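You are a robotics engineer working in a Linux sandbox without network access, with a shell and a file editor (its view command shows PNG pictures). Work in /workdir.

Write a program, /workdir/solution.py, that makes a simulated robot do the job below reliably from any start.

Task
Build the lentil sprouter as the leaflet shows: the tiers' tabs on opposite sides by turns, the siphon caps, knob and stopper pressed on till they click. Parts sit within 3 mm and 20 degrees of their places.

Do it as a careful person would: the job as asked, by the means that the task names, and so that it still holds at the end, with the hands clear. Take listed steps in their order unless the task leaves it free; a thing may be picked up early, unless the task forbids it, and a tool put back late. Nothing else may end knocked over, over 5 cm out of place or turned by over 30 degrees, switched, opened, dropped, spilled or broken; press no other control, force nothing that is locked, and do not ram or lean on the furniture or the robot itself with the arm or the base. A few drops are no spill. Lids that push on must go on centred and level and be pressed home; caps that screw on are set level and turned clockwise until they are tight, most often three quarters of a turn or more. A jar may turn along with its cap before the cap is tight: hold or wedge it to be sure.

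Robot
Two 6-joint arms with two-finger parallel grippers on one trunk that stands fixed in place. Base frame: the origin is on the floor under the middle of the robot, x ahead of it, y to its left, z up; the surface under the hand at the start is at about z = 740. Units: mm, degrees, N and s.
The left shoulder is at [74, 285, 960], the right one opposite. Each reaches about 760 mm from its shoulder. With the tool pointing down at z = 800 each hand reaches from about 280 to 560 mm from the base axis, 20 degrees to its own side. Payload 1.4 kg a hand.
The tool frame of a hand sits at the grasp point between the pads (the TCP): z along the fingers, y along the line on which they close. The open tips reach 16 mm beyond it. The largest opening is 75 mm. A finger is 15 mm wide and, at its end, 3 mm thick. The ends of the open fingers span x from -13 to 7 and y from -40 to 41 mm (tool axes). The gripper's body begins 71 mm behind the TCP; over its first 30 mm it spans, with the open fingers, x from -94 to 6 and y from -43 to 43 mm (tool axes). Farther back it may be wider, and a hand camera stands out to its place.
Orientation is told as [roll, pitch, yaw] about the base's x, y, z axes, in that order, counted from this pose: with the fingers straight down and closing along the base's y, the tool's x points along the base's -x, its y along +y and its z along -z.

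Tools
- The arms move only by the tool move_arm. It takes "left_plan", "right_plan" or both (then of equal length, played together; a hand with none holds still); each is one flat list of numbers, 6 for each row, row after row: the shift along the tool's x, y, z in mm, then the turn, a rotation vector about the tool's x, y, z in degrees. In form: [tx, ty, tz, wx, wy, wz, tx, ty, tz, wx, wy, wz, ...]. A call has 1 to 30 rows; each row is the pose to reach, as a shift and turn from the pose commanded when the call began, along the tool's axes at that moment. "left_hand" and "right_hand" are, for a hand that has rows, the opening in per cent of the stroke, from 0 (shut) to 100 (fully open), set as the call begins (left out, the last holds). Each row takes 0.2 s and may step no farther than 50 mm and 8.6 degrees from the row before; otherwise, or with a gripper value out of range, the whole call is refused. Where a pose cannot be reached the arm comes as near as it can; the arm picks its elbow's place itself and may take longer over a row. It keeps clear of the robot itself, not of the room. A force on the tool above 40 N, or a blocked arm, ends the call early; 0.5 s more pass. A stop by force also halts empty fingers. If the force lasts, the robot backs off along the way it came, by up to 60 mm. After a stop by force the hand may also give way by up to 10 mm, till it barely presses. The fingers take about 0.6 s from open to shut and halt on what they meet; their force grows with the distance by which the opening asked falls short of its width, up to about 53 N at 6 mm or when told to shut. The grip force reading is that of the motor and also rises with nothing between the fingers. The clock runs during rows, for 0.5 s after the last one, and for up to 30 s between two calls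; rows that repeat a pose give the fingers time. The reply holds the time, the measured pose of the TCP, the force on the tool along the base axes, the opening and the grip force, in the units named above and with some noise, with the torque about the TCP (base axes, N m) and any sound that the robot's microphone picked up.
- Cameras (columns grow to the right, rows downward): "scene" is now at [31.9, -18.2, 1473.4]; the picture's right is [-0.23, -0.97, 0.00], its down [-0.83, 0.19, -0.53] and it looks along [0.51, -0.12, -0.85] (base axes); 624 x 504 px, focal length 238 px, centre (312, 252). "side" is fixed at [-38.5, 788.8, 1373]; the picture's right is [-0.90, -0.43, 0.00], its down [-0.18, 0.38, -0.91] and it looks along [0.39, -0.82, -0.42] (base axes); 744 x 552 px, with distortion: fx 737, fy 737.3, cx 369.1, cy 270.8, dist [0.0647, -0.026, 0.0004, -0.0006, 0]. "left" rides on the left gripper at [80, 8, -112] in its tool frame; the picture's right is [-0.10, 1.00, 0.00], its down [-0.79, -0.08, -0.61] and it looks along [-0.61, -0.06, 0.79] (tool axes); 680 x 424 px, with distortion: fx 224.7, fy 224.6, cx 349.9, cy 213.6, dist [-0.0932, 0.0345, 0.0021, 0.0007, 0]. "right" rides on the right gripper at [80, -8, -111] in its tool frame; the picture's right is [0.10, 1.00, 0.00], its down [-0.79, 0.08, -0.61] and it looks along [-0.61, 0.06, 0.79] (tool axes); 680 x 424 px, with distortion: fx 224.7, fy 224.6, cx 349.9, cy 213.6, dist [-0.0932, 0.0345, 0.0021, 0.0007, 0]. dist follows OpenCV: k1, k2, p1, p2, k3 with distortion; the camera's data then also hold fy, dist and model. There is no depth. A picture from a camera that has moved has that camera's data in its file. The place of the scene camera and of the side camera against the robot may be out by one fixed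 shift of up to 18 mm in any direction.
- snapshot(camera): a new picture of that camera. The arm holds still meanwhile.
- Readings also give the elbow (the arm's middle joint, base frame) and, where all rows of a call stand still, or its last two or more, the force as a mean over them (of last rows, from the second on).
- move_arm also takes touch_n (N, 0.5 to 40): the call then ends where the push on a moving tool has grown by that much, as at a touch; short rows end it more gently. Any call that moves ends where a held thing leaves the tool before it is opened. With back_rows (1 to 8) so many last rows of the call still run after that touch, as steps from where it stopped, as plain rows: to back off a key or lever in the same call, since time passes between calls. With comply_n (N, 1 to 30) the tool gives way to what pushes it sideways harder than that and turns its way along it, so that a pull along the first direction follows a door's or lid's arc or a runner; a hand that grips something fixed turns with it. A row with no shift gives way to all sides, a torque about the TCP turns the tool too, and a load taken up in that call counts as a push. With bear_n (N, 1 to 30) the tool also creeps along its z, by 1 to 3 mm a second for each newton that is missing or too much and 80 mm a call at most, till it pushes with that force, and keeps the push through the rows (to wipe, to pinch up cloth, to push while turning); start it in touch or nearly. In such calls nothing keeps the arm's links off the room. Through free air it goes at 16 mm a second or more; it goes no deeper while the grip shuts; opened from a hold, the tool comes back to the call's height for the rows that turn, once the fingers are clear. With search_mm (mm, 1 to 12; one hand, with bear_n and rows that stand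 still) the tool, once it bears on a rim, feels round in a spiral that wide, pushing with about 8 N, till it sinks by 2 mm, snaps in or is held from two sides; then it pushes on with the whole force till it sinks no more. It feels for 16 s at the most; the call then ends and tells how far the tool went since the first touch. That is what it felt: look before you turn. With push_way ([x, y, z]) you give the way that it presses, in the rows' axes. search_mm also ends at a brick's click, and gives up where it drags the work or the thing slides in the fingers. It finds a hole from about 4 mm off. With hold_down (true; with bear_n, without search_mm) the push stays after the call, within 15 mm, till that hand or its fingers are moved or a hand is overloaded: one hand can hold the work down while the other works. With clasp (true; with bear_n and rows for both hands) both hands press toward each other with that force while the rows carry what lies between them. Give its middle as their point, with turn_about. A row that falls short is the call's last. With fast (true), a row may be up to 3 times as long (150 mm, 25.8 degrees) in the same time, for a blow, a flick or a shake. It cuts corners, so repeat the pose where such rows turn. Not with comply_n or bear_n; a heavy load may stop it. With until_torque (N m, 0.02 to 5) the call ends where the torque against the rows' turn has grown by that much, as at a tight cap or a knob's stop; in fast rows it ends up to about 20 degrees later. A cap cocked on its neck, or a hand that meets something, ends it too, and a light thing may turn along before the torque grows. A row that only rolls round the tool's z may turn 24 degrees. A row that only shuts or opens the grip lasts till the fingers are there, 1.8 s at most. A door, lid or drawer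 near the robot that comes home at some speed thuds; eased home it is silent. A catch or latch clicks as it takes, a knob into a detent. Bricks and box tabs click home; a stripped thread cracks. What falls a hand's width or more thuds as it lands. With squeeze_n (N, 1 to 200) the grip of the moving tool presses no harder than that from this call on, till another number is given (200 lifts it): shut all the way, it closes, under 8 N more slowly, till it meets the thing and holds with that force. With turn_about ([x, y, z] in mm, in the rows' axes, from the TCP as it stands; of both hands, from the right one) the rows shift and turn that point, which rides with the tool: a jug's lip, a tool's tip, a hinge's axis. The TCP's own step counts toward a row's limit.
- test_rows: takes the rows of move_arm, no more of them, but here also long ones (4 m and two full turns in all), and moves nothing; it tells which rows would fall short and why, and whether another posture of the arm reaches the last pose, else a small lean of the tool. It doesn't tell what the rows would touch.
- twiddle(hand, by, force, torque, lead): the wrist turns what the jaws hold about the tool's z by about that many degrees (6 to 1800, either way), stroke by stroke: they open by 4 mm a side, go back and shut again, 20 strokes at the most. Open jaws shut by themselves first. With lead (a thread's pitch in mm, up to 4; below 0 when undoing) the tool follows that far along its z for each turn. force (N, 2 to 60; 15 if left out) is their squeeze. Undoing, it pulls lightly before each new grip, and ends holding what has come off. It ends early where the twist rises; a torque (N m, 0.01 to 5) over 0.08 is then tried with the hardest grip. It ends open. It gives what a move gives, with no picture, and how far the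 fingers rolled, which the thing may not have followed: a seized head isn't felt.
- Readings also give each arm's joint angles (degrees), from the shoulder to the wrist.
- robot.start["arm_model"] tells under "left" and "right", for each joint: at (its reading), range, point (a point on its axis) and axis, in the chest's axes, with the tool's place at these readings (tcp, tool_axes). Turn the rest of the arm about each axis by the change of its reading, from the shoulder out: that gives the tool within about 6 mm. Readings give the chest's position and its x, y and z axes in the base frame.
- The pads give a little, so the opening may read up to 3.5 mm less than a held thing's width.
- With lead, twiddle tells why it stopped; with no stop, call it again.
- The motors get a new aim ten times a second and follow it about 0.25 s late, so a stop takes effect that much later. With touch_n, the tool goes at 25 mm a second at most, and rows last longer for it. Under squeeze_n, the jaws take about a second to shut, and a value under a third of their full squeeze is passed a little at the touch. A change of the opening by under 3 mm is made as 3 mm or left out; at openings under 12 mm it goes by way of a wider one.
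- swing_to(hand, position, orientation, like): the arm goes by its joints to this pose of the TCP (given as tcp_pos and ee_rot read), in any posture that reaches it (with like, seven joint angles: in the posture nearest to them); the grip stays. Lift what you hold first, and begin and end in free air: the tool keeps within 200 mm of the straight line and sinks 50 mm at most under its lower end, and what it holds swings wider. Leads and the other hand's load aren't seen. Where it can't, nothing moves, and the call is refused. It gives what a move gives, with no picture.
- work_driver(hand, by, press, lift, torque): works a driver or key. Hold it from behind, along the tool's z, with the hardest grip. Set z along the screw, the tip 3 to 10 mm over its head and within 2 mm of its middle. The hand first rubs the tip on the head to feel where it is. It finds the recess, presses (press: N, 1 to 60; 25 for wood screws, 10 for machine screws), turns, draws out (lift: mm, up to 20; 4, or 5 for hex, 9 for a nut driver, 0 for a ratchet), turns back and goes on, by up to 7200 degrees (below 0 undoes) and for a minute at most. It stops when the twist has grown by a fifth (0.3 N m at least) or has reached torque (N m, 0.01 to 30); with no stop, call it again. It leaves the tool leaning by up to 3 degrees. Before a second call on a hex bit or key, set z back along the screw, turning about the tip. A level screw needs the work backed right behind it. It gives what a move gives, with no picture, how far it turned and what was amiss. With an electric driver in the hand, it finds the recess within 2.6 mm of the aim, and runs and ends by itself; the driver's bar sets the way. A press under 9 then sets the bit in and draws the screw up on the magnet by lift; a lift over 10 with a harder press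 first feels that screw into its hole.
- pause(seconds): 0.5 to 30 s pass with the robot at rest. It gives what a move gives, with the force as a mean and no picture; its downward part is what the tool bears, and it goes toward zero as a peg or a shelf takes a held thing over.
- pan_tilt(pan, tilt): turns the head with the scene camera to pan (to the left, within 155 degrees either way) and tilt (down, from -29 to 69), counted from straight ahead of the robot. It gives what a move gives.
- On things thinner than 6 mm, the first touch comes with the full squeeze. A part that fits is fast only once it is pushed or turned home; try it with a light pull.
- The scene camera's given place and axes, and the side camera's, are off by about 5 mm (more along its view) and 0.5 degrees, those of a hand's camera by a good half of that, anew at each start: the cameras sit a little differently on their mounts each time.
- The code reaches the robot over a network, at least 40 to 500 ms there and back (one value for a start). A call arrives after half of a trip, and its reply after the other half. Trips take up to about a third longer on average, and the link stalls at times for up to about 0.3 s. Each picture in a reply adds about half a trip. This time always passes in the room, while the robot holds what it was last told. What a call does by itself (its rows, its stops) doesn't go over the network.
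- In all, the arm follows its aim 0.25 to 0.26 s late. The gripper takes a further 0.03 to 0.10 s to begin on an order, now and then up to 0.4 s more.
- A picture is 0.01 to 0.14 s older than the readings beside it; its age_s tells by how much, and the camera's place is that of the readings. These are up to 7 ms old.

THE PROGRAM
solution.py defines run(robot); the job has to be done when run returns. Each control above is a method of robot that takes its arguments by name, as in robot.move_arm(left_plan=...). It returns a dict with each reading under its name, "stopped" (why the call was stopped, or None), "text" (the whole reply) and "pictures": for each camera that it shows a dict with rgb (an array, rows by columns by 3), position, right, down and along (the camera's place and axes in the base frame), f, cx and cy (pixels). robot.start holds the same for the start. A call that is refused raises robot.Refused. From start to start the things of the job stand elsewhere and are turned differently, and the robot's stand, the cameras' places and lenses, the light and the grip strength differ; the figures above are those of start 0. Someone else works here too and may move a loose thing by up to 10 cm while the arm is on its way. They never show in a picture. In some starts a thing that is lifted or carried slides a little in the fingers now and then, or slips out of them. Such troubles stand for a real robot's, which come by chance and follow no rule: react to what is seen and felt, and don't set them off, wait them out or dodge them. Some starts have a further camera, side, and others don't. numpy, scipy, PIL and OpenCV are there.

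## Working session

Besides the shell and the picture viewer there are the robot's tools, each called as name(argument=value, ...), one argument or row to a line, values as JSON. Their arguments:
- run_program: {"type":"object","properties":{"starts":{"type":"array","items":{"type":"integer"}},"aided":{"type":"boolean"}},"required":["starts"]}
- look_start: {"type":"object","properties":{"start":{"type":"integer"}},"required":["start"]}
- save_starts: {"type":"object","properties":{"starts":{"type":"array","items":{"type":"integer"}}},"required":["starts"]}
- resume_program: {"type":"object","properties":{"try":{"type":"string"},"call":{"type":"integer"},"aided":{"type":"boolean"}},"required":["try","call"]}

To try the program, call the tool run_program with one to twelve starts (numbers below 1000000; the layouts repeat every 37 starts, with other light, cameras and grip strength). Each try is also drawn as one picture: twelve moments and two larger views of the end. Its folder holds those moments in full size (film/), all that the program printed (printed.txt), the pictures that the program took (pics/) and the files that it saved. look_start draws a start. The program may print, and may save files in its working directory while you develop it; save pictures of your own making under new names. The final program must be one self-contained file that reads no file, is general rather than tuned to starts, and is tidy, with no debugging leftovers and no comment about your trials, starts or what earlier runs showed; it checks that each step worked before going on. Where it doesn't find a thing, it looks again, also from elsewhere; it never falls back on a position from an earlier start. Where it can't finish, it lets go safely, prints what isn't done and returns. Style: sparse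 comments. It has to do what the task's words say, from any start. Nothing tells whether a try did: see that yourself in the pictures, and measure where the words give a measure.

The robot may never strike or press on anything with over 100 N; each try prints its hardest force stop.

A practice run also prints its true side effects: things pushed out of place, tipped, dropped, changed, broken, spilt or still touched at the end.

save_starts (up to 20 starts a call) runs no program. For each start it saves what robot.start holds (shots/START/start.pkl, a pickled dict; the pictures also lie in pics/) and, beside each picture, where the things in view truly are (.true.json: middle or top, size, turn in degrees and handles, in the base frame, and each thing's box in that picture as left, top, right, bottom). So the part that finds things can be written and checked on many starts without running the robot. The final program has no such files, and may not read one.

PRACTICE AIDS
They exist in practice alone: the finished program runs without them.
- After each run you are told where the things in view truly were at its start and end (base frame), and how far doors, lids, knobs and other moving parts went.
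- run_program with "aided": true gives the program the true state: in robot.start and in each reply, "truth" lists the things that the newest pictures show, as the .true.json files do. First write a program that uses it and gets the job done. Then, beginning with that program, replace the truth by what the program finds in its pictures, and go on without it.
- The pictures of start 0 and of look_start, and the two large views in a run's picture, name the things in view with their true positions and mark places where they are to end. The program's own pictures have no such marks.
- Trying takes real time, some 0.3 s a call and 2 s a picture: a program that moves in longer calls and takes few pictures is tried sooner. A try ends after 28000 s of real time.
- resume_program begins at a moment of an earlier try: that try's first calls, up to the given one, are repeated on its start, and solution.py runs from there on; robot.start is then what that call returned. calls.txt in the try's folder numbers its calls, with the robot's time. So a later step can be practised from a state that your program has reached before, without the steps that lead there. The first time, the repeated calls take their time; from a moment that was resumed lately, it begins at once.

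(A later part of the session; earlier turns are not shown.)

View /workdir/dev/a.png

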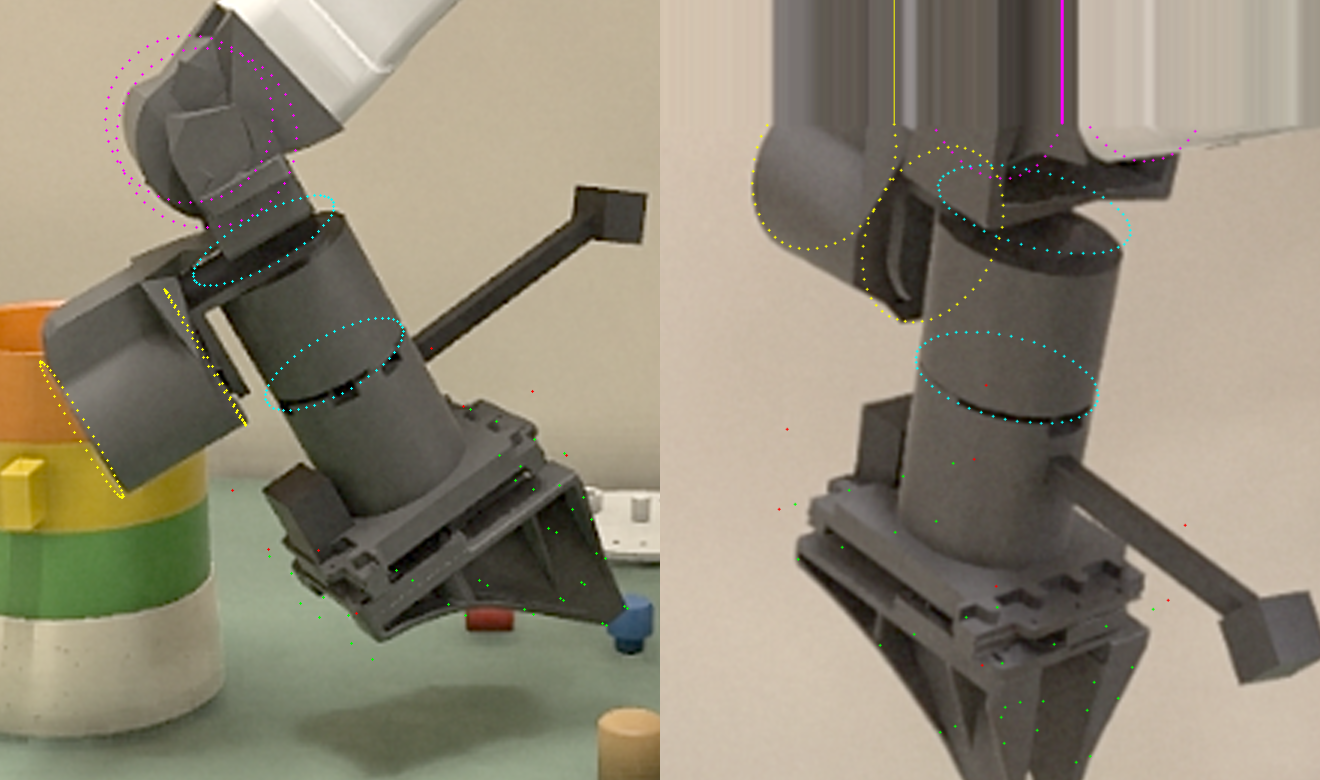

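```bash
cd /workdir; wc -l src/*; cat src/a_geometry.py src/c_arm.py
```

```text
  144 src/a_geometry.py
  224 src/b_vision.py
  285 src/c_arm.py
  155 src/d_parts.py
   69 src/e_room.py
  431 src/f_eyes.py
  272 src/g_hands.py
  270 src/h_build.py
 1850 total
"""Builds the lentil sprouter: bowl, three tiers with their siphon caps, lid, knob and stopper.

Poses are 4x4 matrices in the base frame (mm, degrees). The arms read their own pose some degrees
wrong, so every picture from a hand also refines a model of that error.
"""
from functools import partial

import cv2
import numpy as np
from scipy import ndimage
from scipy.spatial.transform import Rotation

TABLE = 740.0
X, Y, Z = 0, 1, 2


class Failed(Exception):
    pass


# ---------------------------------------------------------------- geometry

def shift(x=0.0, y=0.0, z=0.0):
    offset = np.stack(np.broadcast_arrays(x, y, z), -1)
    pose = np.zeros(offset.shape[:-1] + (4, 4)) + np.eye(4)
    pose[..., :3, 3] = offset
    return pose


def turn(axis, degrees):
    angle = np.radians(degrees)
    i, j = (axis + 1) % 3, (axis + 2) % 3
    pose = np.zeros(np.shape(angle) + (4, 4)) + np.eye(4)
    pose[..., i, i] = pose[..., j, j] = np.cos(angle)
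    pose[..., j, i] = np.sin(angle)
    pose[..., i, j] = -np.sin(angle)
    return pose


def from_twist(twist):
    twist = np.asarray(twist, float)
    pose = shift(*np.moveaxis(twist[..., :3], -1, 0))
    rotation = Rotation.from_rotvec(twist[..., 3:].reshape(-1, 3), degrees=True)
    pose[..., :3, :3] = rotation.as_matrix().reshape(twist.shape[:-1] + (3, 3))
    return pose


def to_twist(pose):
    rotation = Rotation.from_matrix(pose[..., :3, :3].reshape(-1, 3, 3)).as_rotvec(degrees=True)
    return np.concatenate([pose[..., :3, 3], rotation.reshape(pose.shape[:-2] + (3,))], -1)


def inverse(pose):
    back = np.zeros_like(pose) + np.eye(4)
    back[..., :3, :3] = pose[..., :3, :3].swapaxes(-1, -2)
    back[..., :3, 3:] = -back[..., :3, :3] @ pose[..., :3, 3:]
    return back


def carry(pose, points):
    return np.asarray(points, float) @ pose[..., :3, :3].swapaxes(-1, -2) + pose[..., None, :3, 3]


def lifted(pose, height):
    return shift(z=height) @ pose


def origin(pose):
    return pose[..., :3, 3]


def norm(vectors):
    return np.linalg.norm(vectors, axis=-1)


def wrap(degrees):
    return (degrees + 180) % 360 - 180


def bearing(vectors):
    return np.degrees(np.arctan2(vectors[..., 1], vectors[..., 0]))


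def heading(degrees):
    return turn(Z, degrees)[..., :3, 0]


def ramp(values, low, high):
    return np.clip((values - low) / (high - low), 0, 1)


def grid(*axes):
    return [a.ravel() for a in np.meshgrid(*[np.asarray(a, float) for a in axes], indexing='ij')]


def circle(radius, z, count=72, x=0.0):
    return heading(np.arange(count) * 360 / count) * radius + [x, 0, z]


def tool_pose(point, yaw, lean):
    """Fingers down at point, closing square to yaw, and pointing along yaw by lean degrees."""
    return shift(*np.moveaxis(np.asarray(point, float), -1, 0)) @ turn(Z, yaw) @ turn(Y, 180 - lean)


# ---------------------------------------------------------------- kinematics

SHOULDER, UPPER_ARM, FOREARM, WRIST, HAND = 20.0, 264.0, (-60.0, 245.0), 74.0, (43.6, 0.0, 166.5)
JOINT_LOW = np.array([-148, -88, 2, -88, 2, -118])
JOINT_HIGH = np.array([173, 118, 175, 88, 178, 118])
ELBOW_STRAIGHT = np.degrees(np.arctan2(-FOREARM[0], FOREARM[1]))


def links(q):
    """Frames of the elbow, the forearm's end, the wrist and the tool, from the arm's own base."""
    q = np.moveaxis(q, -1, 0)
    elbow = turn(Z, q[0]) @ shift(SHOULDER) @ turn(Y, q[1]) @ shift(z=UPPER_ARM) @ turn(Y, q[2])
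    end = elbow @ shift(FOREARM[0], 0, FOREARM[1]) @ turn(Y, q[3])
    wrist = end @ shift(z=WRIST) @ turn(X, q[4] - 90)
    return elbow, end, wrist, wrist @ turn(Z, q[5]) @ shift(*HAND)


def solve_joints(tool):
    """The joint angles, elbow up, for a tool pose given from the arm's base; NaN beyond reach."""
    wrist = origin(tool @ inverse(shift(*HAND)))
    q0 = bearing(wrist)
    local = turn(Z, -q0) @ tool
    pitch = np.degrees(np.arctan2(local[..., 0, 2], local[..., 2, 2])) % 360
    roll = -np.degrees(np.arcsin(np.clip(local[..., 1, 2], -1, 1)))
    q5 = bearing((turn(X, -roll) @ turn(Y, -pitch) @ local)[..., :3, 0])
    out = norm(wrist[..., :2]) - SHOULDER - WRIST * np.sin(np.radians(pitch))
    up = wrist[..., 2] - WRIST * np.cos(np.radians(pitch))
    forearm = np.hypot(*FOREARM)
    cosine = (out ** 2 + up ** 2 - UPPER_ARM ** 2 - forearm ** 2) / (2 * UPPER_ARM * forearm)
    bend = np.arccos(np.where(np.abs(cosine) <= 1, cosine, np.nan))
    q1 = np.degrees(np.arctan2(out, up) - np.arctan2(forearm * np.sin(bend), UPPER_ARM + forearm * cosine))
    q2 = np.degrees(bend) + ELBOW_STRAIGHT
    return np.stack([q0, q1, q2, pitch - q1 - q2, roll + 90, q5], -1)


def joint_room(q):
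    """Degrees left to the nearest joint limit or to a nearly straight elbow."""
    room = np.minimum(q - JOINT_LOW, JOINT_HIGH - q).min(-1)
    room = np.minimum(room, np.minimum(q[..., 2] - ELBOW_STRAIGHT - 12, 75 - np.abs(q[..., 4] - 90)))
    return np.nan_to_num(room, nan=-90.0)


# ---------------------------------------------------------------- arms

STROKE = 75.0
TIP = 16.0
# Sections of a finger: z, x of its back edge (the front edge is at 7), thickness.
FINGER = np.array([(TIP, -4.5, 2.5), (-12, -30, 7), (-35, -56, 15), (-47, -96, 19), (-70, -96, 23)])
# Joint offsets; shift and turn of the arm's base; shift and turn of the camera about the TCP.
ERROR_SPREAD = np.repeat([2.5, 2.5, 8.0, 1.0, 0.3, 0.4], 3)
# Newton millimetres for each degree by which a joint trails its command.
STIFFNESS = np.array([8000, 8000, 7000, 200, 200, 200])
WOBBLE_SPREAD = np.repeat([0.7, 0.15], 3)


def finger_piece(index, side, gap):
    return np.array([(x, side * (gap / 2 + y), z) for z, back, thick in FINGER[index:index + 2]
                     for x in (back, 7) for y in (0, thick)])


def hand_balls(gap):
    """Centres (tool axes) and radii of balls that cover the hand, with some slack away from the tips."""
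    balls = []
    for z in (16, 11, 6, 0, -6, -12, -20, -28, -35, -47, -60):
        back, thick = (np.interp(-z, -FINGER[:, 0], FINGER[:, k]) for k in (1, 2))
        balls += [(x, side * (gap / 2 + y), z, (TIP - z) / 20) for side in (-1, 1) for y in (0, thick)
                  for x in np.linspace(back, 7, 3 if z > -10 else 5)]
    balls += [(x, y, z, 20) for x in (-78, -44, -10) for y in (-28, 0, 28) for z in (-84, -110)]
    balls += [(x, y, -120, 20) for x in (30, 60, 86) for y in (-12, 12)]
    balls = np.array(balls, float)
    return balls[:, :3], balls[:, 3]


class Arm:
    def __init__(self, robot, name):
        self.robot, self.name = robot, name
        self.side = 1 if name == 'left' else -1
        points = np.array(robot.start['arm_model'][name]['point']) + np.round(robot.start['chest position'])
        self.base = shift(points[0, 0], points[0, 1], points[1, 2])
        self.mount = (turn(Z, 5.6 * self.side) @ shift(80.4, 0, -111.55 - 0.45 * self.side)
                      @ turn(Y, -37.7) @ turn(Z, 90))
        self.expected = np.zeros(18)
        self.errors = np.zeros(18)
        self.wobble = np.eye(4)
        self.tint = table_tint(robot.start['pictures'][name]['rgb'])
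        self.calibrated = self.clicked = False
        self.held = self.grip = None
        self.note(robot.start)

    def note(self, reply):
        roll, pitch, yaw = reply[self.name + '_ee_rot']
        self.read = shift(*reply[self.name + '_tcp_pos']) @ turn(Z, yaw) @ turn(Y, pitch) @ turn(X, roll) @ turn(Y, 180)
        self.force = np.array(reply[self.name + '_contact_force'], float)
        self.gap = reply[self.name + '_finger_gap']
        self.reply = reply

    def read_joints(self, read):
        return solve_joints(inverse(self.base) @ read)

    def true_base(self):
        return self.base @ from_twist(self.errors[6:12])

    def camera(self, q, errors):
        tool = self.base @ from_twist(errors[..., 6:12]) @ links(q + errors[..., :6])[3]
        return tool @ from_twist(errors[..., 12:]) @ self.mount

    def joints(self, pose):
        """What the joints have to read for the tool to be truly at pose."""
        return solve_joints(inverse(self.true_base()) @ pose @ inverse(self.wobble)) - self.errors[:6]

    def pose_at(self, q):
        return self.true_base() @ links(q + self.errors[:6])[3] @ self.wobble

    @property
    def q(self):
        return self.read_joints(self.read)

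    @property
    def pose(self):
        return self.pose_at(self.q)

    def room(self, *poses):
        return np.min([joint_room(self.joints(pose)) for pose in poses], 0)

    def balls(self, pose, gap):
        points, radii = hand_balls(gap)
        q = np.nan_to_num(self.joints(pose)) + self.errors[:6]
        elbow, end, wrist, _ = (self.true_base() @ frame for frame in links(q))
        limb = [carry(elbow, [(-60, 0, 60), (-60, 0, 150)]), carry(end, [(0, 0, 0), (-35, 0, WRIST)]),
                carry(wrist, [(0, 0, 0), (0, 0, 35)])]
        return np.concatenate([carry(pose, points)] + limb, -2), np.append(radii, [45, 45, 48, 42, 42, 42])

    def rows(self, path, since=None):
        """The plan that leads through joint readings, counted from where the tool is read to be, or from since."""
        if not np.isfinite(path).all():
            raise Failed('a pose is out of reach')
        rows = to_twist(inverse(self.read if since is None else since) @ self.base @ links(np.asarray(path))[3])
        for before, row in zip(rows[:, 3:], rows[1:, 3:]):
            if norm(row - before) > 180:
                row *= 1 - 360 / norm(row)
        return {self.name + '_plan': rows.round(3).ravel().tolist()}

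    def admits(self, path):
        """Whether the robot lets the arm go this way, clear of its own body."""
        try:
            text = self.robot.test_rows(**self.rows(path))['text']
        except self.robot.Refused as refusal:  # dev
            log('TEST REFUSED', refusal); return False  # dev
        except self.robot.Refused:
            return False
        if 'fall short' in text: log('NOT ADMITTED' if 'would meet' in text else 'short', text[:200])  # dev
        return 'would meet' not in text

    def play(self, path, gap=None, since=None, **options):
        """Moves through joint readings, one a row; tells why it was stopped, if it was."""
        if gap is not None:
            options[self.name + '_hand'] = float(np.clip(100 * gap / STROKE, 0, 100))
        try:
            self.note(self.robot.move_arm(**self.rows(path, since), **options))
        except self.robot.Refused as refusal:
            raise Failed(f'a move was refused: {refusal}')
        self.clicked |= any(sound in str(self.reply.get('heard')) for sound in ('snap', 'click'))
        log('  play', self.name, len(path), options, '->', origin(self.pose), 'err', to_twist(inverse(self.base @ links(path[-1])[3]) @ self.read), 'F', self.force, 'gap', self.gap, self.reply['stopped'], self.reply.get('heard'), [l for l in self.reply['text'].split('\n') if not l.startswith(('time_s', 'left_', 'right_', 'chest', 'head', 'truth', 'heard', 'stopped', 'left joints', 'right joints'))])  # dev
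        if self.reply.get('heard'): log('HEARD', self.reply['heard'])  # dev
        if self.reply['stopped'] and 'touch_n' not in options: log('STOPPED', self.reply['stopped'])  # dev
        if self.held and gap is None and self.gap < self.held.kind.width / 2:
            lost, self.held = self.held, None
            lost.last_spot = origin(self.pose)
            raise Failed(f'the {lost.name} slipped out of the fingers')
        if 'out of reach' in self.reply['text'] and self.miss(path[-1]) > 8:
            raise Failed('the arm cannot get there')
        return self.reply['stopped']

    def miss(self, q):
        """How far the tool is from where these joint readings would have it, in millimetres at arm's length."""
        twist = to_twist(inverse(self.base @ links(q)[3]) @ self.read)
        return max(norm(twist[:3]), 3 * norm(twist[3:]))

    def go(self, goal, pace=15.0, rest=0, **options):
        """A straight move of about pace millimetres a row."""
        start = self.pose
        twist = to_twist(inverse(start) @ goal)
        count = int(np.clip(np.ceil(max(norm(twist[:3]) / pace, norm(twist[3:]) / 5)), 1, 30 - rest))
        shares = np.minimum(np.arange(1, count + rest + 1) / count, 1)
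        return self.play(self.joints(start @ from_twist(shares[:, None] * twist)), **options)

    def lower(self, goal, touch=5.0, pace=4.0):
        """Goes down to goal; False if something is in the way. Friction can feel like a touch, so it tries again."""
        for _ in range(6):
            height = self.pose[2, 3]
            if not self.go(goal, pace, touch_n=touch):
                return True
            if height - self.pose[2, 3] < 1.0:
                break
        return False

    def push(self, most, travel):
        """Pushes straight down, harder step by step, until something clicks; ends without force.

        The wrist is far softer than the shoulder, so each joint is led by its own share of the force.
        """
        line, commanded = self.pose, self.read
        for force in np.arange(5, 1.6 * most, 2.5):
            q = self.joints(shift(z=self.pose[2, 3] - line[2, 3] - 0.5) @ line)
            levers = np.degrees((self.pose_at(q + 0.01 * np.eye(6))[:, 2, 3] - self.pose_at(q)[2, 3]) / 0.01)
            aim = q - force * levers / STIFFNESS
            if not joint_room(aim) > -10:
                break
            stopped = self.play([aim], since=commanded)
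            commanded = self.read if stopped else self.base @ links(aim)[3]
            log('    push', force, 'lead', aim - self.q, 'off', origin(self.pose - line), 'F', self.force)  # dev
            if stopped or self.clicked or self.force[2] > most or line[2, 3] - self.pose[2, 3] > travel:
                break
        # Under load the joints read deeper than the tool is, so it may take more than one step to ease off.
        for _ in range(3):
            self.play(np.linspace(self.read_joints(commanded), self.q, 5)[1:], since=commanded)
            commanded = self.base @ links(self.joints(lifted(self.pose, -self.force[2] / 4)))[3]
            if self.force[2] < 5:
                break

    def set_gap(self, gap, rows=3, **options):
        self.play(np.tile(self.q, (rows, 1)), gap, **options)

    def follow(self, path, gap=None):
        """Runs along a finely sampled path of joint readings, starting and ending gently."""
        poses = links(path)[3]
        steps = to_twist(inverse(poses[:-1]) @ poses[1:])
        length = np.append(0, np.cumsum(np.maximum(norm(steps[:, :3]) / 36, norm(steps[:, 3:]) / 6) + 1e-6))
        calls = int(np.ceil(length[-1] / 20))
        count = int(np.ceil(1.25 * length[-1] / calls)) + 1
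        share = np.arange(1, count + 1) / count
        share = share - 0.25 * np.sin(2 * np.pi * share) / (2 * np.pi)
        for call in range(calls):
            places = (call + share) * length[-1] / calls
            rows = np.stack([np.interp(places, length, joint) for joint in path.T], -1)
            if self.play(rows, gap) or self.miss(rows[-1]) > 18:
                return False
        return True

    def snapshot(self):
        view = View(self.robot.snapshot(camera=self.name)['pictures'][self.name], self.tint)
        view.arm, view.q = self, self.read_joints(view.pose @ inverse(self.mount))
        view.gap = self.gap
        return view

    def measure_mount(self, views):
        """The open fingertips show how the camera sits on the hand."""
        shifts = []
        for view in views:
            placed, view.pose = view.pose, self.mount
            view.hidden[:] = 0
            tips = [finger_piece(0, side, view.gap) for side in (-1, 1)]
            fit = Fit(view, tips, 'black', [4, 4, 4], (12, 8, 4, 2.5, 2.5), usable=lambda points: points[:, 2] > -8)
            view.pose = placed
            if fit.quality > 0.6:
                shifts.append(fit.shift)
        if shifts:
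            self.errors[12:15] = self.expected[12:15] = MOUNT_BIAS - np.median(shifts, 0)
        log('mount', self.name, np.array(shifts))  # dev
        return bool(shifts)


MOUNT_BIAS = np.array([0.0, 0.0, -1.6])


class Mark:
    """A place that stays the same from picture to picture."""

    def __init__(self, point, spread):
        self.point, self.expected, self.spread = np.array(point, float), np.array(point, float), np.array(spread, float)


class Calibration:
    """Least squares over all sightings, for the arms' errors and the places of the marks."""

    def __init__(self, arms):
        self.arms, self.sightings = arms, []

    def add(self, view, seen):
        axes = view.pose[:3, :3]
        points = np.array([(point - origin(view.pose)) @ axes for _, point, _ in seen])
        covariances = np.array([axes.T @ covariance @ axes + 0.1 ** 2 * np.eye(3) for _, _, covariance in seen])
        view.sighting = dict(arm=view.arm, q=view.q, marks=[mark for mark, _, _ in seen], points=points,
                             covariances=covariances, wobble=np.zeros(6), weights=np.ones(len(seen)))
        self.sightings.append(view.sighting)

    def solve(self, rounds=3):
        marks = list({id(mark): mark for sighting in self.sightings for mark in sighting['marks']}.values())
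        first = {id(mark): 36 + 3 * k for k, mark in enumerate(marks)}
        expected = np.concatenate([arm.expected for arm in self.arms] + [mark.expected for mark in marks])
        prior = np.concatenate([ERROR_SPREAD] * 2 + [mark.spread for mark in marks]) ** -2.0
        for round_ in range(rounds + 1):
            state = np.concatenate([arm.errors for arm in self.arms] + [mark.point for mark in marks])
            normal, pull = np.diag(prior), prior * (expected - state)
            for sighting in self.sightings:
                slope, miss, trust = self.linearise(sighting, reweigh=round_ > 0)
                columns = np.concatenate([18 * self.arms.index(sighting['arm']) + np.arange(18)]
                                         + [first[id(mark)] + np.arange(3) for mark in sighting['marks']])
                normal[np.ix_(columns, columns)] += slope.T @ trust @ slope
                pull[columns] += slope.T @ trust @ miss
            if round_ < rounds:
                state = state + np.linalg.solve(normal, pull)
                for k, arm in enumerate(self.arms):
                    arm.errors = state[18 * k:18 * k + 18]
                for mark in marks:
                    mark.point = state[first[id(mark)]:][:3]

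    @staticmethod
    def linearise(sighting, reweigh):
        arm, count = sighting['arm'], len(sighting['marks'])
        cameras = arm.camera(sighting['q'], arm.errors + np.vstack([np.zeros(18), 0.01 * np.eye(18)]))
        cameras = np.concatenate([cameras, cameras[0] @ from_twist(0.01 * np.eye(6))])
        local = carry(inverse(cameras), [mark.point for mark in sighting['marks']]).reshape(25, -1)
        slope, miss = (local[1:] - local[0]).T / 0.01, sighting['points'].ravel() - local[0]
        sway = slope[:, 18:] * WOBBLE_SPREAD ** 2 @ slope[:, 18:].T
        for k, covariance in enumerate(sighting['covariances']):
            rows = slice(3 * k, 3 * k + 3)
            if reweigh:
                surprise = miss[rows] @ np.linalg.solve(covariance + sway[rows, rows], miss[rows])
                sighting['weights'][k] = 1 / (1 + (surprise / 12) ** 2)
            sway[rows, rows] += covariance / sighting['weights'][k] + (1 / sighting['weights'][k] - 1) * 0.2 * np.eye(3)
        trust = np.linalg.inv(sway)
        sighting['wobble'] = WOBBLE_SPREAD ** 2 * (slope[:, 18:].T @ trust @ miss)
        sighting['miss'] = miss - slope[:, 18:] @ sighting['wobble']  # dev
        return np.hstack([slope[:, :18], np.kron(np.eye(count), cameras[0, :3, :3].T)]), miss, trust
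```

```bash
cd /workdir; cat src/b_vision.py src/d_parts.py src/e_room.py
```

```text
# ---------------------------------------------------------------- pictures

def likeness(rgb, colour):
    """How well white-balanced pixels match a named colour, from 0 to 1."""
    red, green, blue = np.moveaxis(rgb, -1, 0)
    light = rgb.max(-1)
    a, b = red - (green + blue) / 2, 0.866 * (green - blue)
    hue, purity = np.degrees(np.arctan2(b, a)), np.hypot(a, b) / (light + 0.05)
    cool = (green - red) / (light + 0.05)
    if colour == 'white':
        return ramp(cool, 0.12, 0.04) * ramp(purity, 0.4, 0.3) * ramp(light, 0.25, 0.4)
    if colour == 'table':
        return ramp(cool, 0.04, 0.09) * ramp(purity, 0.42, 0.32) * ramp(np.abs(wrap(hue - 130)), 65, 50)
    if colour == 'black':
        return ramp(light, 0.7, 0.45) * ramp(cool, 0.12, 0.06)
    middle, half, pure = {'red': (0, 12.5, 0.3), 'orange': (23, 15, 0.3), 'wood': (35, 20, 0.2),
                          'yellow': (51, 17, 0.28), 'green': (117, 35, 0.35), 'blue': (-140, 42, 0.2)}[colour]
    return ramp(np.abs(wrap(hue - middle)), half + 4, half - 4) * ramp(purity, pure - 0.08, pure + 0.08)


def table_tint(rgb):
    """The gains that balance a camera's colours, taken from the pale green table."""
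    smooth = cv2.GaussianBlur(rgb.astype(np.float32), (0, 0), 1.2) + 4
    chroma = np.log(smooth / smooth[..., 1:2])
    red, blue = chroma[..., 0], chroma[..., 2]
    table = (red < -0.03) & (red > -0.35) & (blue > -0.45) & (blue < 0) & (smooth[..., 1] > 50)
    if table.sum() < 500:
        return np.ones(3)
    return np.exp(-np.median(chroma[table], 0) - [0.19, 0, 0.12])


class View:
    def __init__(self, picture, tint):
        self.focal = np.array([picture['f'], picture.get('fy', picture['f'])])
        self.centre = np.array([picture['cx'], picture['cy']])
        self.lens = np.array(picture.get('dist', np.zeros(5)), float)
        self.pose = shift(*picture['position'])
        u, _, vt = np.linalg.svd(np.column_stack([picture['right'], picture['down'], picture['along']]))
        self.pose[:3, :3] = u @ vt
        rgb = np.asarray(picture['rgb'], np.float32) * tint.astype(np.float32)
        smooth = cv2.GaussianBlur(rgb, (0, 0), 0.9)
        table = likeness(smooth / 100, 'table') > 0.5
        level = float(np.median(smooth[table][:, 1])) if table.sum() > 500 else 100.0
        self.rgb, self.smooth = rgb / level, smooth / level
        self.hidden = np.zeros(rgb.shape[:2], np.float32)

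    def distort(self, flat):
        k1, k2, p1, p2, k3 = self.lens
        x, y = flat[..., 0], flat[..., 1]
        r2 = x * x + y * y
        gain = 1 + r2 * (k1 + r2 * (k2 + r2 * k3))
        return np.stack([x * gain + 2 * p1 * x * y + p2 * (r2 + 2 * x * x),
                         y * gain + p1 * (r2 + 2 * y * y) + 2 * p2 * x * y], -1)

    def flat(self, points):
        local = (points - origin(self.pose)) @ self.pose[:3, :3]
        return local[..., :2] / np.maximum(local[..., 2:], 0.2 * norm(local)[..., None] + 1e-6)

    def pixels(self, points):
        return np.clip(self.distort(self.flat(points)) * self.focal + self.centre, -3000, 3000)

    def on_plane(self, pixels, height):
        flat = seen = (np.asarray(pixels, float) - self.centre) / self.focal
        for _ in range(15):
            flat = flat + 0.8 * (seen - self.distort(flat))
        rays = np.concatenate([flat, np.ones_like(flat[..., :1])], -1) @ self.pose[:3, :3].T
        return origin(self.pose) + rays * (height - self.pose[2, 3]) / np.minimum(rays[..., 2:], -1e-3)

    @staticmethod
    def sample(image, pixels, outside=0.0):
        spots = pixels.reshape(-1, 2)
        coordinates = [spots[:, 1], spots[:, 0]]
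        planes = [ndimage.map_coordinates(plane, coordinates, order=1, cval=outside)
                  for plane in np.moveaxis(np.atleast_3d(image), -1, 0)]
        return np.stack(planes, -1).reshape(pixels.shape[:-1] + image.shape[2:])

    def shows(self, pixels):
        return self.sample(self.hidden, pixels, 1.0) < 0.01

    def match(self, colour, pixels):
        return likeness(self.sample(self.smooth, pixels), colour)

    def outline(self, points, count):
        """Evenly spread points on the outline of a convex body, and its outward normals in the picture."""
        flat = self.flat(points)
        corners = cv2.convexHull(flat.astype(np.float32), returnPoints=False).ravel()
        corners = np.append(corners, corners[0])
        length = np.append(0, np.cumsum(norm(np.diff(flat[corners], axis=0))))
        places = np.arange(count) * length[-1] / count

        def along(offset):
            return np.stack([np.interp((places + offset) % length[-1], length, c) for c in points[corners].T], -1)

        step = length[-1] / 400
        tangent = self.pixels(along(step)) - self.pixels(along(-step))
        return along(0), tangent[:, ::-1] * [1, -1] / (norm(tangent)[:, None] + 1e-9)

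    def hide(self, points, margin):
        hull = cv2.convexHull(self.flat(points).astype(np.float32))[:, 0]
        fine = np.linspace(hull, np.roll(hull, -1, 0), 6, axis=1).reshape(-1, 2)
        polygon = np.round(np.clip(self.distort(fine) * self.focal + self.centre, -3000, 3000)).astype(np.int32)
        cv2.fillPoly(self.hidden, [polygon], 1.0)
        cv2.polylines(self.hidden, [polygon], True, 1.0, 2 * margin + 1)

    def edges(self, pixels, normals, colour, reach, fringe):
        """How far along each normal the colour ends, to a fraction of a pixel, and whether it does.

        A glossy wall mirrors the room near its outline, so its colour may fade up to fringe pixels early.
        """
        span = 5 + fringe
        steps = np.arange(-2 * reach - 2 * fringe - span - 1, 2 * reach + span + 1.1) / 2
        line = pixels[:, None] + steps[:, None] * normals[:, None]
        across = (normals[:, ::-1] * [1, -1])[:, None]
        profile = sum(self.sample(self.rgb, line + side * across) for side in (-1, 0, 1)) / 3
        total = np.cumsum(np.pad(likeness(profile, colour), ((0, 0), (1, 0))), 1)
        at = np.arange(span + 1, len(steps) - span - 1)
        drop = (total[:, at] - total[:, at - span] - total[:, at + span + 1] + total[:, at + 1]) / span
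        best = np.argmax(drop - 0.15 * np.abs(steps[at]) / (reach + fringe), 1)
        rows, offset = np.arange(len(pixels)), steps[at[best]]
        if fringe:
            beyond = np.minimum(at[best, None] + np.arange(-2, 2 * fringe + 3), len(steps) - 3)
            sharp = norm(profile[rows[:, None], beyond + 2] - profile[rows[:, None], beyond - 2])
            offset = steps[beyond[rows, np.argmax(np.minimum(sharp, 0.4) - 0.008 * np.arange(sharp.shape[1]), 1)]]
        for _ in range(2):
            middle = np.clip(np.round((offset - steps[0]) * 2).astype(int), 5, len(steps) - 6)
            window = profile[rows[:, None], middle[:, None] + np.arange(-5, 6)]
            inner, outer = window[:, :2].mean(1), window[:, -2:].mean(1)
            contrast = axis = inner - outer
            if colour != 'black':
                shade = outer / (norm(outer)[:, None] + 1e-9)
                axis = contrast - 0.9 * (contrast * shade).sum(1, keepdims=True) * shade
            share = ((window - outer[:, None]) * axis[:, None]).sum(-1)
            share = np.clip(share / np.maximum((contrast * axis).sum(1, keepdims=True), 1e-4), -0.1, 1.1)
            offset = steps[middle] + 0.5 * (share[:, 2:-2].sum(1) - 3.5)
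        return offset, drop[rows, best] > (0.3 if fringe else 0.45)


class Fit:
    """Shifts bodies until their outline lies on the edge of their colour in a view.

    The spread tells how far they may be out along x, y and z and, with two more numbers, tilted about x and y.
    """

    def __init__(self, view, bodies, colour, spread, reaches=(6, 4, 2.5, 2.5), count=120, usable=None):
        free = len(spread)
        prior = np.diag(np.asarray(spread, float) ** -2.0)
        pivot = shift(*np.vstack(bodies).mean(0))

        def motion(change):
            return pivot @ from_twist(np.append(change, np.zeros(6 - free))) @ inverse(pivot)

        change = np.zeros(free)
        for reach in reaches:
            self.motion = motion(change)
            outlines = [view.outline(carry(self.motion, body), count) for body in bodies]
            points, normals = (np.vstack(column) for column in zip(*outlines))
            pixels, points = view.pixels(points), carry(inverse(self.motion), points)
            shown = view.shows(pixels) & (usable(points) if usable else True)
            fringe = 0 if colour == 'black' else int(np.clip(0.06 * np.ptp(pixels, axis=0).max() - 5, 0, 8))
            offset, found = view.edges(pixels, normals, colour, reach, fringe)
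            slope = np.stack([((view.pixels(carry(motion(change + 0.01 * axis), points)) - pixels) * normals).sum(1)
                              for axis in np.eye(free)], 1) / 0.01
            step = np.zeros(free)
            for scale in (reach, reach / 3, reach / 5):
                weight = (found & shown) / (1 + ((offset - slope @ step) / scale) ** 2)
                step = np.linalg.solve(slope.T * weight @ slope + prior, slope.T * weight @ offset - prior @ change)
            change = change + step
        self.motion, self.shift, self.tilt = motion(change), change[:3], change[3:]
        miss = offset - slope @ step
        self.shown = shown.mean()
        self.quality = (found & shown & (np.abs(miss) < 1)).sum() / max(shown.sum(), 10)
        self.misfit = np.where(found, np.minimum(miss ** 2 / 2, 1), 1)[shown].mean() if shown.any() else 1.0
        # Blur and shading move whole stretches of an edge together, which limits what many points can tell.
        nx, ny = normals.T
        warps = np.stack([np.ones_like(nx), nx, ny, nx * nx - ny * ny, 2 * nx * ny], 1)
        root = np.sqrt(weight)[:, None]
        trust = root * np.linalg.inv(0.5 ** 2 * np.eye(len(nx)) + 0.2 ** 2 * (root * warps) @ (root * warps).T) * root.T
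        self.covariance = np.linalg.inv(slope.T @ trust @ slope + np.eye(free) / 100 ** 2)
        self.free_shift = self.shift + (self.covariance @ slope.T @ trust @ miss)[:3]
        self.debug = pixels, normals, miss, found & shown  # dev


class SpotFit:
    """Like Fit, for a flat pattern of small dark spots, which may also have turned by a few degrees."""

    def __init__(self, view, pose, spots, spread):
        light = cv2.GaussianBlur(view.rgb.mean(-1), (0, 0), 0.6)
        dark = 1 - light / (cv2.morphologyEx(light, cv2.MORPH_CLOSE, np.ones((11, 11))) + 1e-3)
        prior = np.diag(np.concatenate([spread, (0.3, 0.3, 5)[len(spread) - 3:]]) ** -2.0)
        pivot = shift(*origin(pose))

        def motion(change):
            return pivot @ from_twist(change) @ inverse(pivot)

        def pixels(change):
            return view.pixels(carry(motion(change) @ pose, spots))

        span = np.arange(-8, 8.1, 1.0)
        trials = np.column_stack(grid(span, span, [0], [0], [0], np.arange(-9, 9.1, 1.5)))
        at = pixels(trials)
        blurred = np.minimum(cv2.GaussianBlur(dark, (0, 0), 1.2), 0.3)
        change = trials[np.argmax((view.sample(blurred, at) * view.shows(at)).sum(1))]
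        size = 1.0 + 1.6 * view.focal[0] / norm(origin(pose - view.pose))
        window = np.column_stack(grid(*[np.linspace(-1.6, 1.6, 11)] * 2)) * size
        for scale in (2.0, 1.0, 0.5, 0.5):
            at = pixels(change)
            values = view.sample(dark, at[:, None] + window)
            mass = np.maximum(values - 0.3 * values.max(1, keepdims=True), 0) * (norm(window) <= 1.6 * size) + 1e-9
            offset = mass @ window / mass.sum(1, keepdims=True)
            shown = view.shows(at[:, None] + window).all(1)
            found = shown & (values.max(1) > 0.12)
            weight = np.repeat(found / (1 + (norm(offset) / scale) ** 2), 2) / 0.25 ** 2
            slope = (pixels(change + 0.01 * np.eye(6)) - at).reshape(6, -1).T / 0.01
            step = np.linalg.solve(slope.T * weight @ slope + prior, slope.T * weight @ offset.ravel() - prior @ change)
            change = change + step
        self.motion, self.shift, self.tilt = motion(change), change[:3], change[3:5]
        self.shown = shown.mean()
        self.quality = (found & (norm(offset) < 0.6)).sum() / max(shown.sum(), 7)
        prior[:3, :3] = np.eye(3) / 100 ** 2
        self.covariance = np.linalg.inv(slope.T * weight @ slope + prior)[:3, :3]
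        self.free_shift = self.shift + self.covariance @ (self.shift / np.square(spread[:3]))
        self.debug = at, offset, found  # dev


# ---------------------------------------------------------------- parts

class Kind:
    def __init__(self, radius, height, rings, hold, wall=None, floor=0.0, hole=None, spigot=()):
        self.radius, self.height, self.wall, self.floor, self.hole = radius, height, wall, floor, hole
        self.hold_top, self.hold_depth, self.width = hold
        self.opening = max(self.width + 15, 24)
        self.big = radius > 30
        self.body, self.nested_body = (np.vstack([circle(r, z, 72 if self.big else 32) for r, z in shown])
                                       for shown in ([*spigot, *rings], rings))
        self.hull = np.vstack([circle(radius, z, 24 if self.big else 6) for z in (0, height)])


# Rings are (radius, z). A hold is the top of what the fingers take, how deep they reach, and its width.
# A hole is (x, z, radius) in the part's axes, whose x points to the tab or the filler neck.
BOWL = Kind(60, 50, [(59.1, 2.3), (58.8, 22.6), (56.3, 50.7)], (50, 20, 7), wall=52.0, floor=5)
TIER = Kind(55, 42, [(54.5, 5.6), (54.6, 42)], (42, 20, 3), wall=52.0, floor=10, hole=(24.0, 29.5, 2.8),
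            spigot=[(49, 0)])
LID = Kind(55, 11, [(54.9, 7.0), (54.9, 10.0)], (24, 10, 9), floor=10, hole=(35.0, 20.5, 6.5))
CAP = Kind(9, 22, [(8.3, 0.6), (8.75, 20.7), (7.5, 22.2)], (22, 14, 17))
KNOB = Kind(13, 28, [(12.5, 0.4), (12.9, 26), (11.75, 27.7)], (28, 17, 25))
STOPPER = Kind(10.5, 23, [(5.8, 0), (9.5, 8.3), (10.3, 13), (9, 22.8)], (23, 11, 20))
TAB = np.column_stack(grid((54, 76), (-6, 6), (12, 37)))
TIER.hull = np.vstack([TIER.hull, TAB])
# How deep a tier or the lid nests in what is under it.
NEST = 6.0
VENTS = circle(40.0, LID.floor, 18)[3:16]


class Part:
    def __init__(self, name, kind, colour):
        self.name, self.kind, self.colour = name, kind, colour
        self.mark = self.attitude = self.seen = self.last_spot = None
        self.turn_known = self.built = self.tumbled = False
        self.ground, self.turns = TABLE, 0.0

    def put(self, pose, spread=(30, 30, 0.2)):
        self.mark, self.attitude = Mark(origin(pose), spread), shift(*-origin(pose)) @ pose
        self.ground = self.middle[2] - (self.kind.radius if self.lying else self.kind.height / 2)
        self.last_spot, self.turns = self.spot, 0.0

    @property
    def pose(self):
        return shift(*self.mark.point) @ self.attitude

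    @property
    def middle(self):
        return origin(self.pose @ shift(z=self.kind.height / 2))

    @property
    def spot(self):
        return np.append(self.middle[:2], self.ground)

    @property
    def yaw(self):
        return bearing(self.attitude[:3, 0])

    @property
    def upright(self):
        return self.attitude[2, 2] > 0.9

    @property
    def lying(self):
        return abs(self.attitude[2, 2]) < 0.9

    @property
    def flipped(self):
        return self.pose @ shift(z=self.kind.height) @ turn(X, 180)

    @property
    def on_table(self):
        return self.ground < TABLE + 4

    def body(self):
        return carry(self.pose, self.kind.body if self.on_table else self.kind.nested_body)

    def distance(self, points):
        """From points to the part, which is taken as a few rings and upright or lying cylinders."""
        kind = self.kind
        x, y, z = np.moveaxis((points - self.mark.point) @ self.attitude[:3, :3], -1, 0)

        def solid(across, top):
            beyond = np.maximum(z - top, -z)
            return np.where((across > 0) | (beyond > 0), np.hypot(np.maximum(across, 0), np.maximum(beyond, 0)),
                            np.maximum(across, beyond))

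        out = np.hypot(x, y)
        pieces = [solid(out - kind.radius, max(kind.floor - 7, 1) if kind.wall else kind.height)]
        if kind.wall:
            pieces.append(solid(np.maximum(out - kind.radius, kind.wall - out), kind.height))
        if kind is TIER and self.turn_known:
            pieces += [solid(np.maximum(np.abs(x - 65) - 10, np.abs(y) - 6), 40), solid(np.hypot(x - 24, y) - 5, 29)]
        elif kind is TIER:
            pieces.append(solid(out - 75, 40))
        elif kind is LID:
            pieces.append(solid(np.hypot(x - 34, y) - 11, 21) if self.turn_known else solid(out - 47, 21))
            pieces.append(solid(out - 5, 24))
        return np.min(pieces, 0)


def fit_part(view, part, pose, spread, reaches=(6, 4, 2.5, 2.5)):
    """The lid is measured by its vents where enough of them show; all else by its outline."""
    if part.kind is LID and part.turn_known:
        fit = SpotFit(view, pose, VENTS, spread)
        if fit.quality > 0.8:
            return fit
    shape = part.kind.body if part.on_table or not part.mark else part.kind.nested_body
    return Fit(view, [carry(pose, shape)], part.colour, spread, reaches, 160 if part.kind.big else 48)


def resting(kind, spot, yaw, tilt):
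    """The pose of a part that touches the ground, with its middle over spot and its top tilted toward yaw."""
    height = kind.height / 2 * np.abs(np.cos(np.radians(tilt))) + kind.radius * np.sin(np.radians(tilt))
    return shift(spot[..., 0], spot[..., 1], spot[..., 2] + height) @ turn(Z, yaw) @ turn(Y, tilt) @ shift(z=-kind.height / 2)


def scores(view, part, feet, ground):
    """For places on a ground of some colour: how much the view looks like the part standing there, and how much is seen."""
    kind, eye = part.kind, origin(view.pose)
    away = feet - eye
    ring = heading(bearing(away)[:, None] + np.arange(15, 360, 30))
    far = np.cos(np.radians(np.arange(15, 360, 30))) > 0
    top = far | (norm(away[:, :2]) < kind.radius)[:, None]
    bottom = 9 if kind in (LID, STOPPER) else 2
    rim = view.pixels(feet[:, None] + ring * (kind.radius - 1) + np.where(top, kind.height, bottom)[..., None] * [0, 0, 1])
    middle = rim.mean(1, keepdims=True)
    outward = (rim - middle) / (norm(rim - middle)[..., None] + 1e-6)
    slack = (1.0 + (6 if kind is CAP else 2.5) * view.focal[0] / norm(away))[:, None, None]
    inner, outer = rim - outward * np.minimum(slack, 0.45 * norm(rim - middle)[..., None]), rim + outward * slack
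    shown = view.shows(inner) & view.shows(outer)
    inside = (view.match(part.colour, inner) + view.match(part.colour, (inner + 2 * middle) / 3)) / 2
    outside = view.match(part.colour, outer)
    if ground:
        outside = (outside + 1 - view.match(ground, outer)) / 2
    return ((inside - outside) * shown).mean(1), shown.mean(1)


def best_places(views, part, centre, radius, ground, count):
    """The likeliest places for a part within radius of centre, as (score, foot), best first."""
    step = 4.0 if part.kind.big else 2.5
    span = np.arange(-radius, radius + step, step)
    feet = np.column_stack(grid(centre[0] + span, centre[1] + span, [centre[2]]))
    feet = feet[norm(feet - centre) <= radius]
    middles = feet + [0, 0, part.kind.height * 0.7]
    feet = feet[np.max([view.match(part.colour, view.pixels(middles)) for view in views], 0) > 0.3]
    total, seen = np.sum([scores(view, part, feet, ground) for view in views], 0) if len(feet) else np.zeros((2, 0))
    score = total / np.maximum(seen, 0.7 if len(views) == 1 else 1.5)
    places = []
    while len(places) < count and len(score) and score.max() > 0.25:
        best = np.argmax(score)
        places.append((score[best], feet[best]))
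        score[norm(feet - feet[best]) < 1.9 * part.kind.radius] = 0
    return places


# ---------------------------------------------------------------- the room

class Room:
    """The table, and how high things stand on it: space is free where a view shows the table through it."""

    CELL = 6.0
    CORNER = np.array([-60.0, -780.0, TABLE])
    SHAPE = (180, 260, 60)
    TALLEST = 290

    def __init__(self):
        self.cells = self.CORNER + self.CELL * np.stack(np.mgrid[:self.SHAPE[0], :self.SHAPE[1], :1], -1)[:, :, 0]
        self.heights = np.full(self.SHAPE[:2], np.inf)
        self.depth = self.front = self.ends = self.field = None

    def carve(self, view, reach):
        table = cv2.erode((likeness(view.smooth, 'table') > 0.4).astype(np.float32), np.ones((2, 2))) * (1 - view.hidden)
        near = norm(self.cells - origin(view.pose)) < reach
        for height in (220, 170, 130, 100, 80, 60, 48, 36, 24, 12, 0):
            open_ = near & (self.heights > height)
            if TABLE + height < view.pose[2, 3] - 50:
                free = view.sample(table, view.pixels(self.cells[open_] + [0, 0, height])) > 0.6
                self.heights[open_] = np.where(free, height, self.heights[open_])

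    def find_table(self):
        labels, count = ndimage.label(ndimage.binary_opening(self.heights == 0, iterations=2))
        bare = self.cells[(labels > 0) & (np.bincount(labels.ravel())[labels] > 250)]
        if len(bare) < 500:
            raise Failed('the table is not in sight')
        depths = bare @ heading(np.arange(-70, 70.1, 0.5)).T
        fronts = np.percentile(depths, 0.2, axis=0)
        best = np.argmax((depths < fronts + 20).sum(0))
        self.depth, self.front = -70 + 0.5 * best, fronts[best]
        self.ends = np.percentile(bare @ heading(self.depth + 90), [0.1, 99.9])
        self.bare = bare
        log('table', self.depth, self.front, self.ends)  # dev

    def on_table(self, points, margin):
        along = points @ heading(self.depth + 90)
        return (points @ heading(self.depth) > self.front + margin) & (along > self.ends[0] + margin)

    def assume(self, height, back):
        """Before the table has been looked over: things of this height, up to the depth back."""
        depth = self.cells @ heading(self.depth)
        self.build(np.where(depth < back, height, np.inf))

    def update(self, parts):
        for part in parts:
            if part.mark:
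                near = norm((self.cells - part.middle)[..., :2]) < part.kind.radius + (28 if part.kind.big else 16)
                self.heights[near & self.on_table(self.cells, 0)] = 0
        self.build(self.heights)

    def build(self, heights):
        along = self.cells @ heading(self.depth + 90)
        heights = np.where(self.cells @ heading(self.depth) < self.front + 15, 0, heights)
        heights = np.where(along < self.ends[0] + 20, 0, heights)
        heights = ndimage.grey_opening(np.minimum(heights, self.TALLEST), (2, 2))
        solid = heights[..., None] > self.CELL * np.arange(self.SHAPE[2])
        self.field = (ndimage.distance_transform_edt(~solid) * self.CELL - self.CELL).astype(np.float32)

    def distance(self, points):
        """From points to the wall at the table's right end and to all that is not a part."""
        index = np.moveaxis((points - self.CORNER) / self.CELL, -1, 0)
        clutter = ndimage.map_coordinates(self.field, index, order=1, mode='nearest')
        clutter = np.maximum(clutter, points[..., 2] - TABLE - self.TALLEST)
        return np.minimum(clutter, points @ heading(self.depth + 90) - self.ends[0])
```

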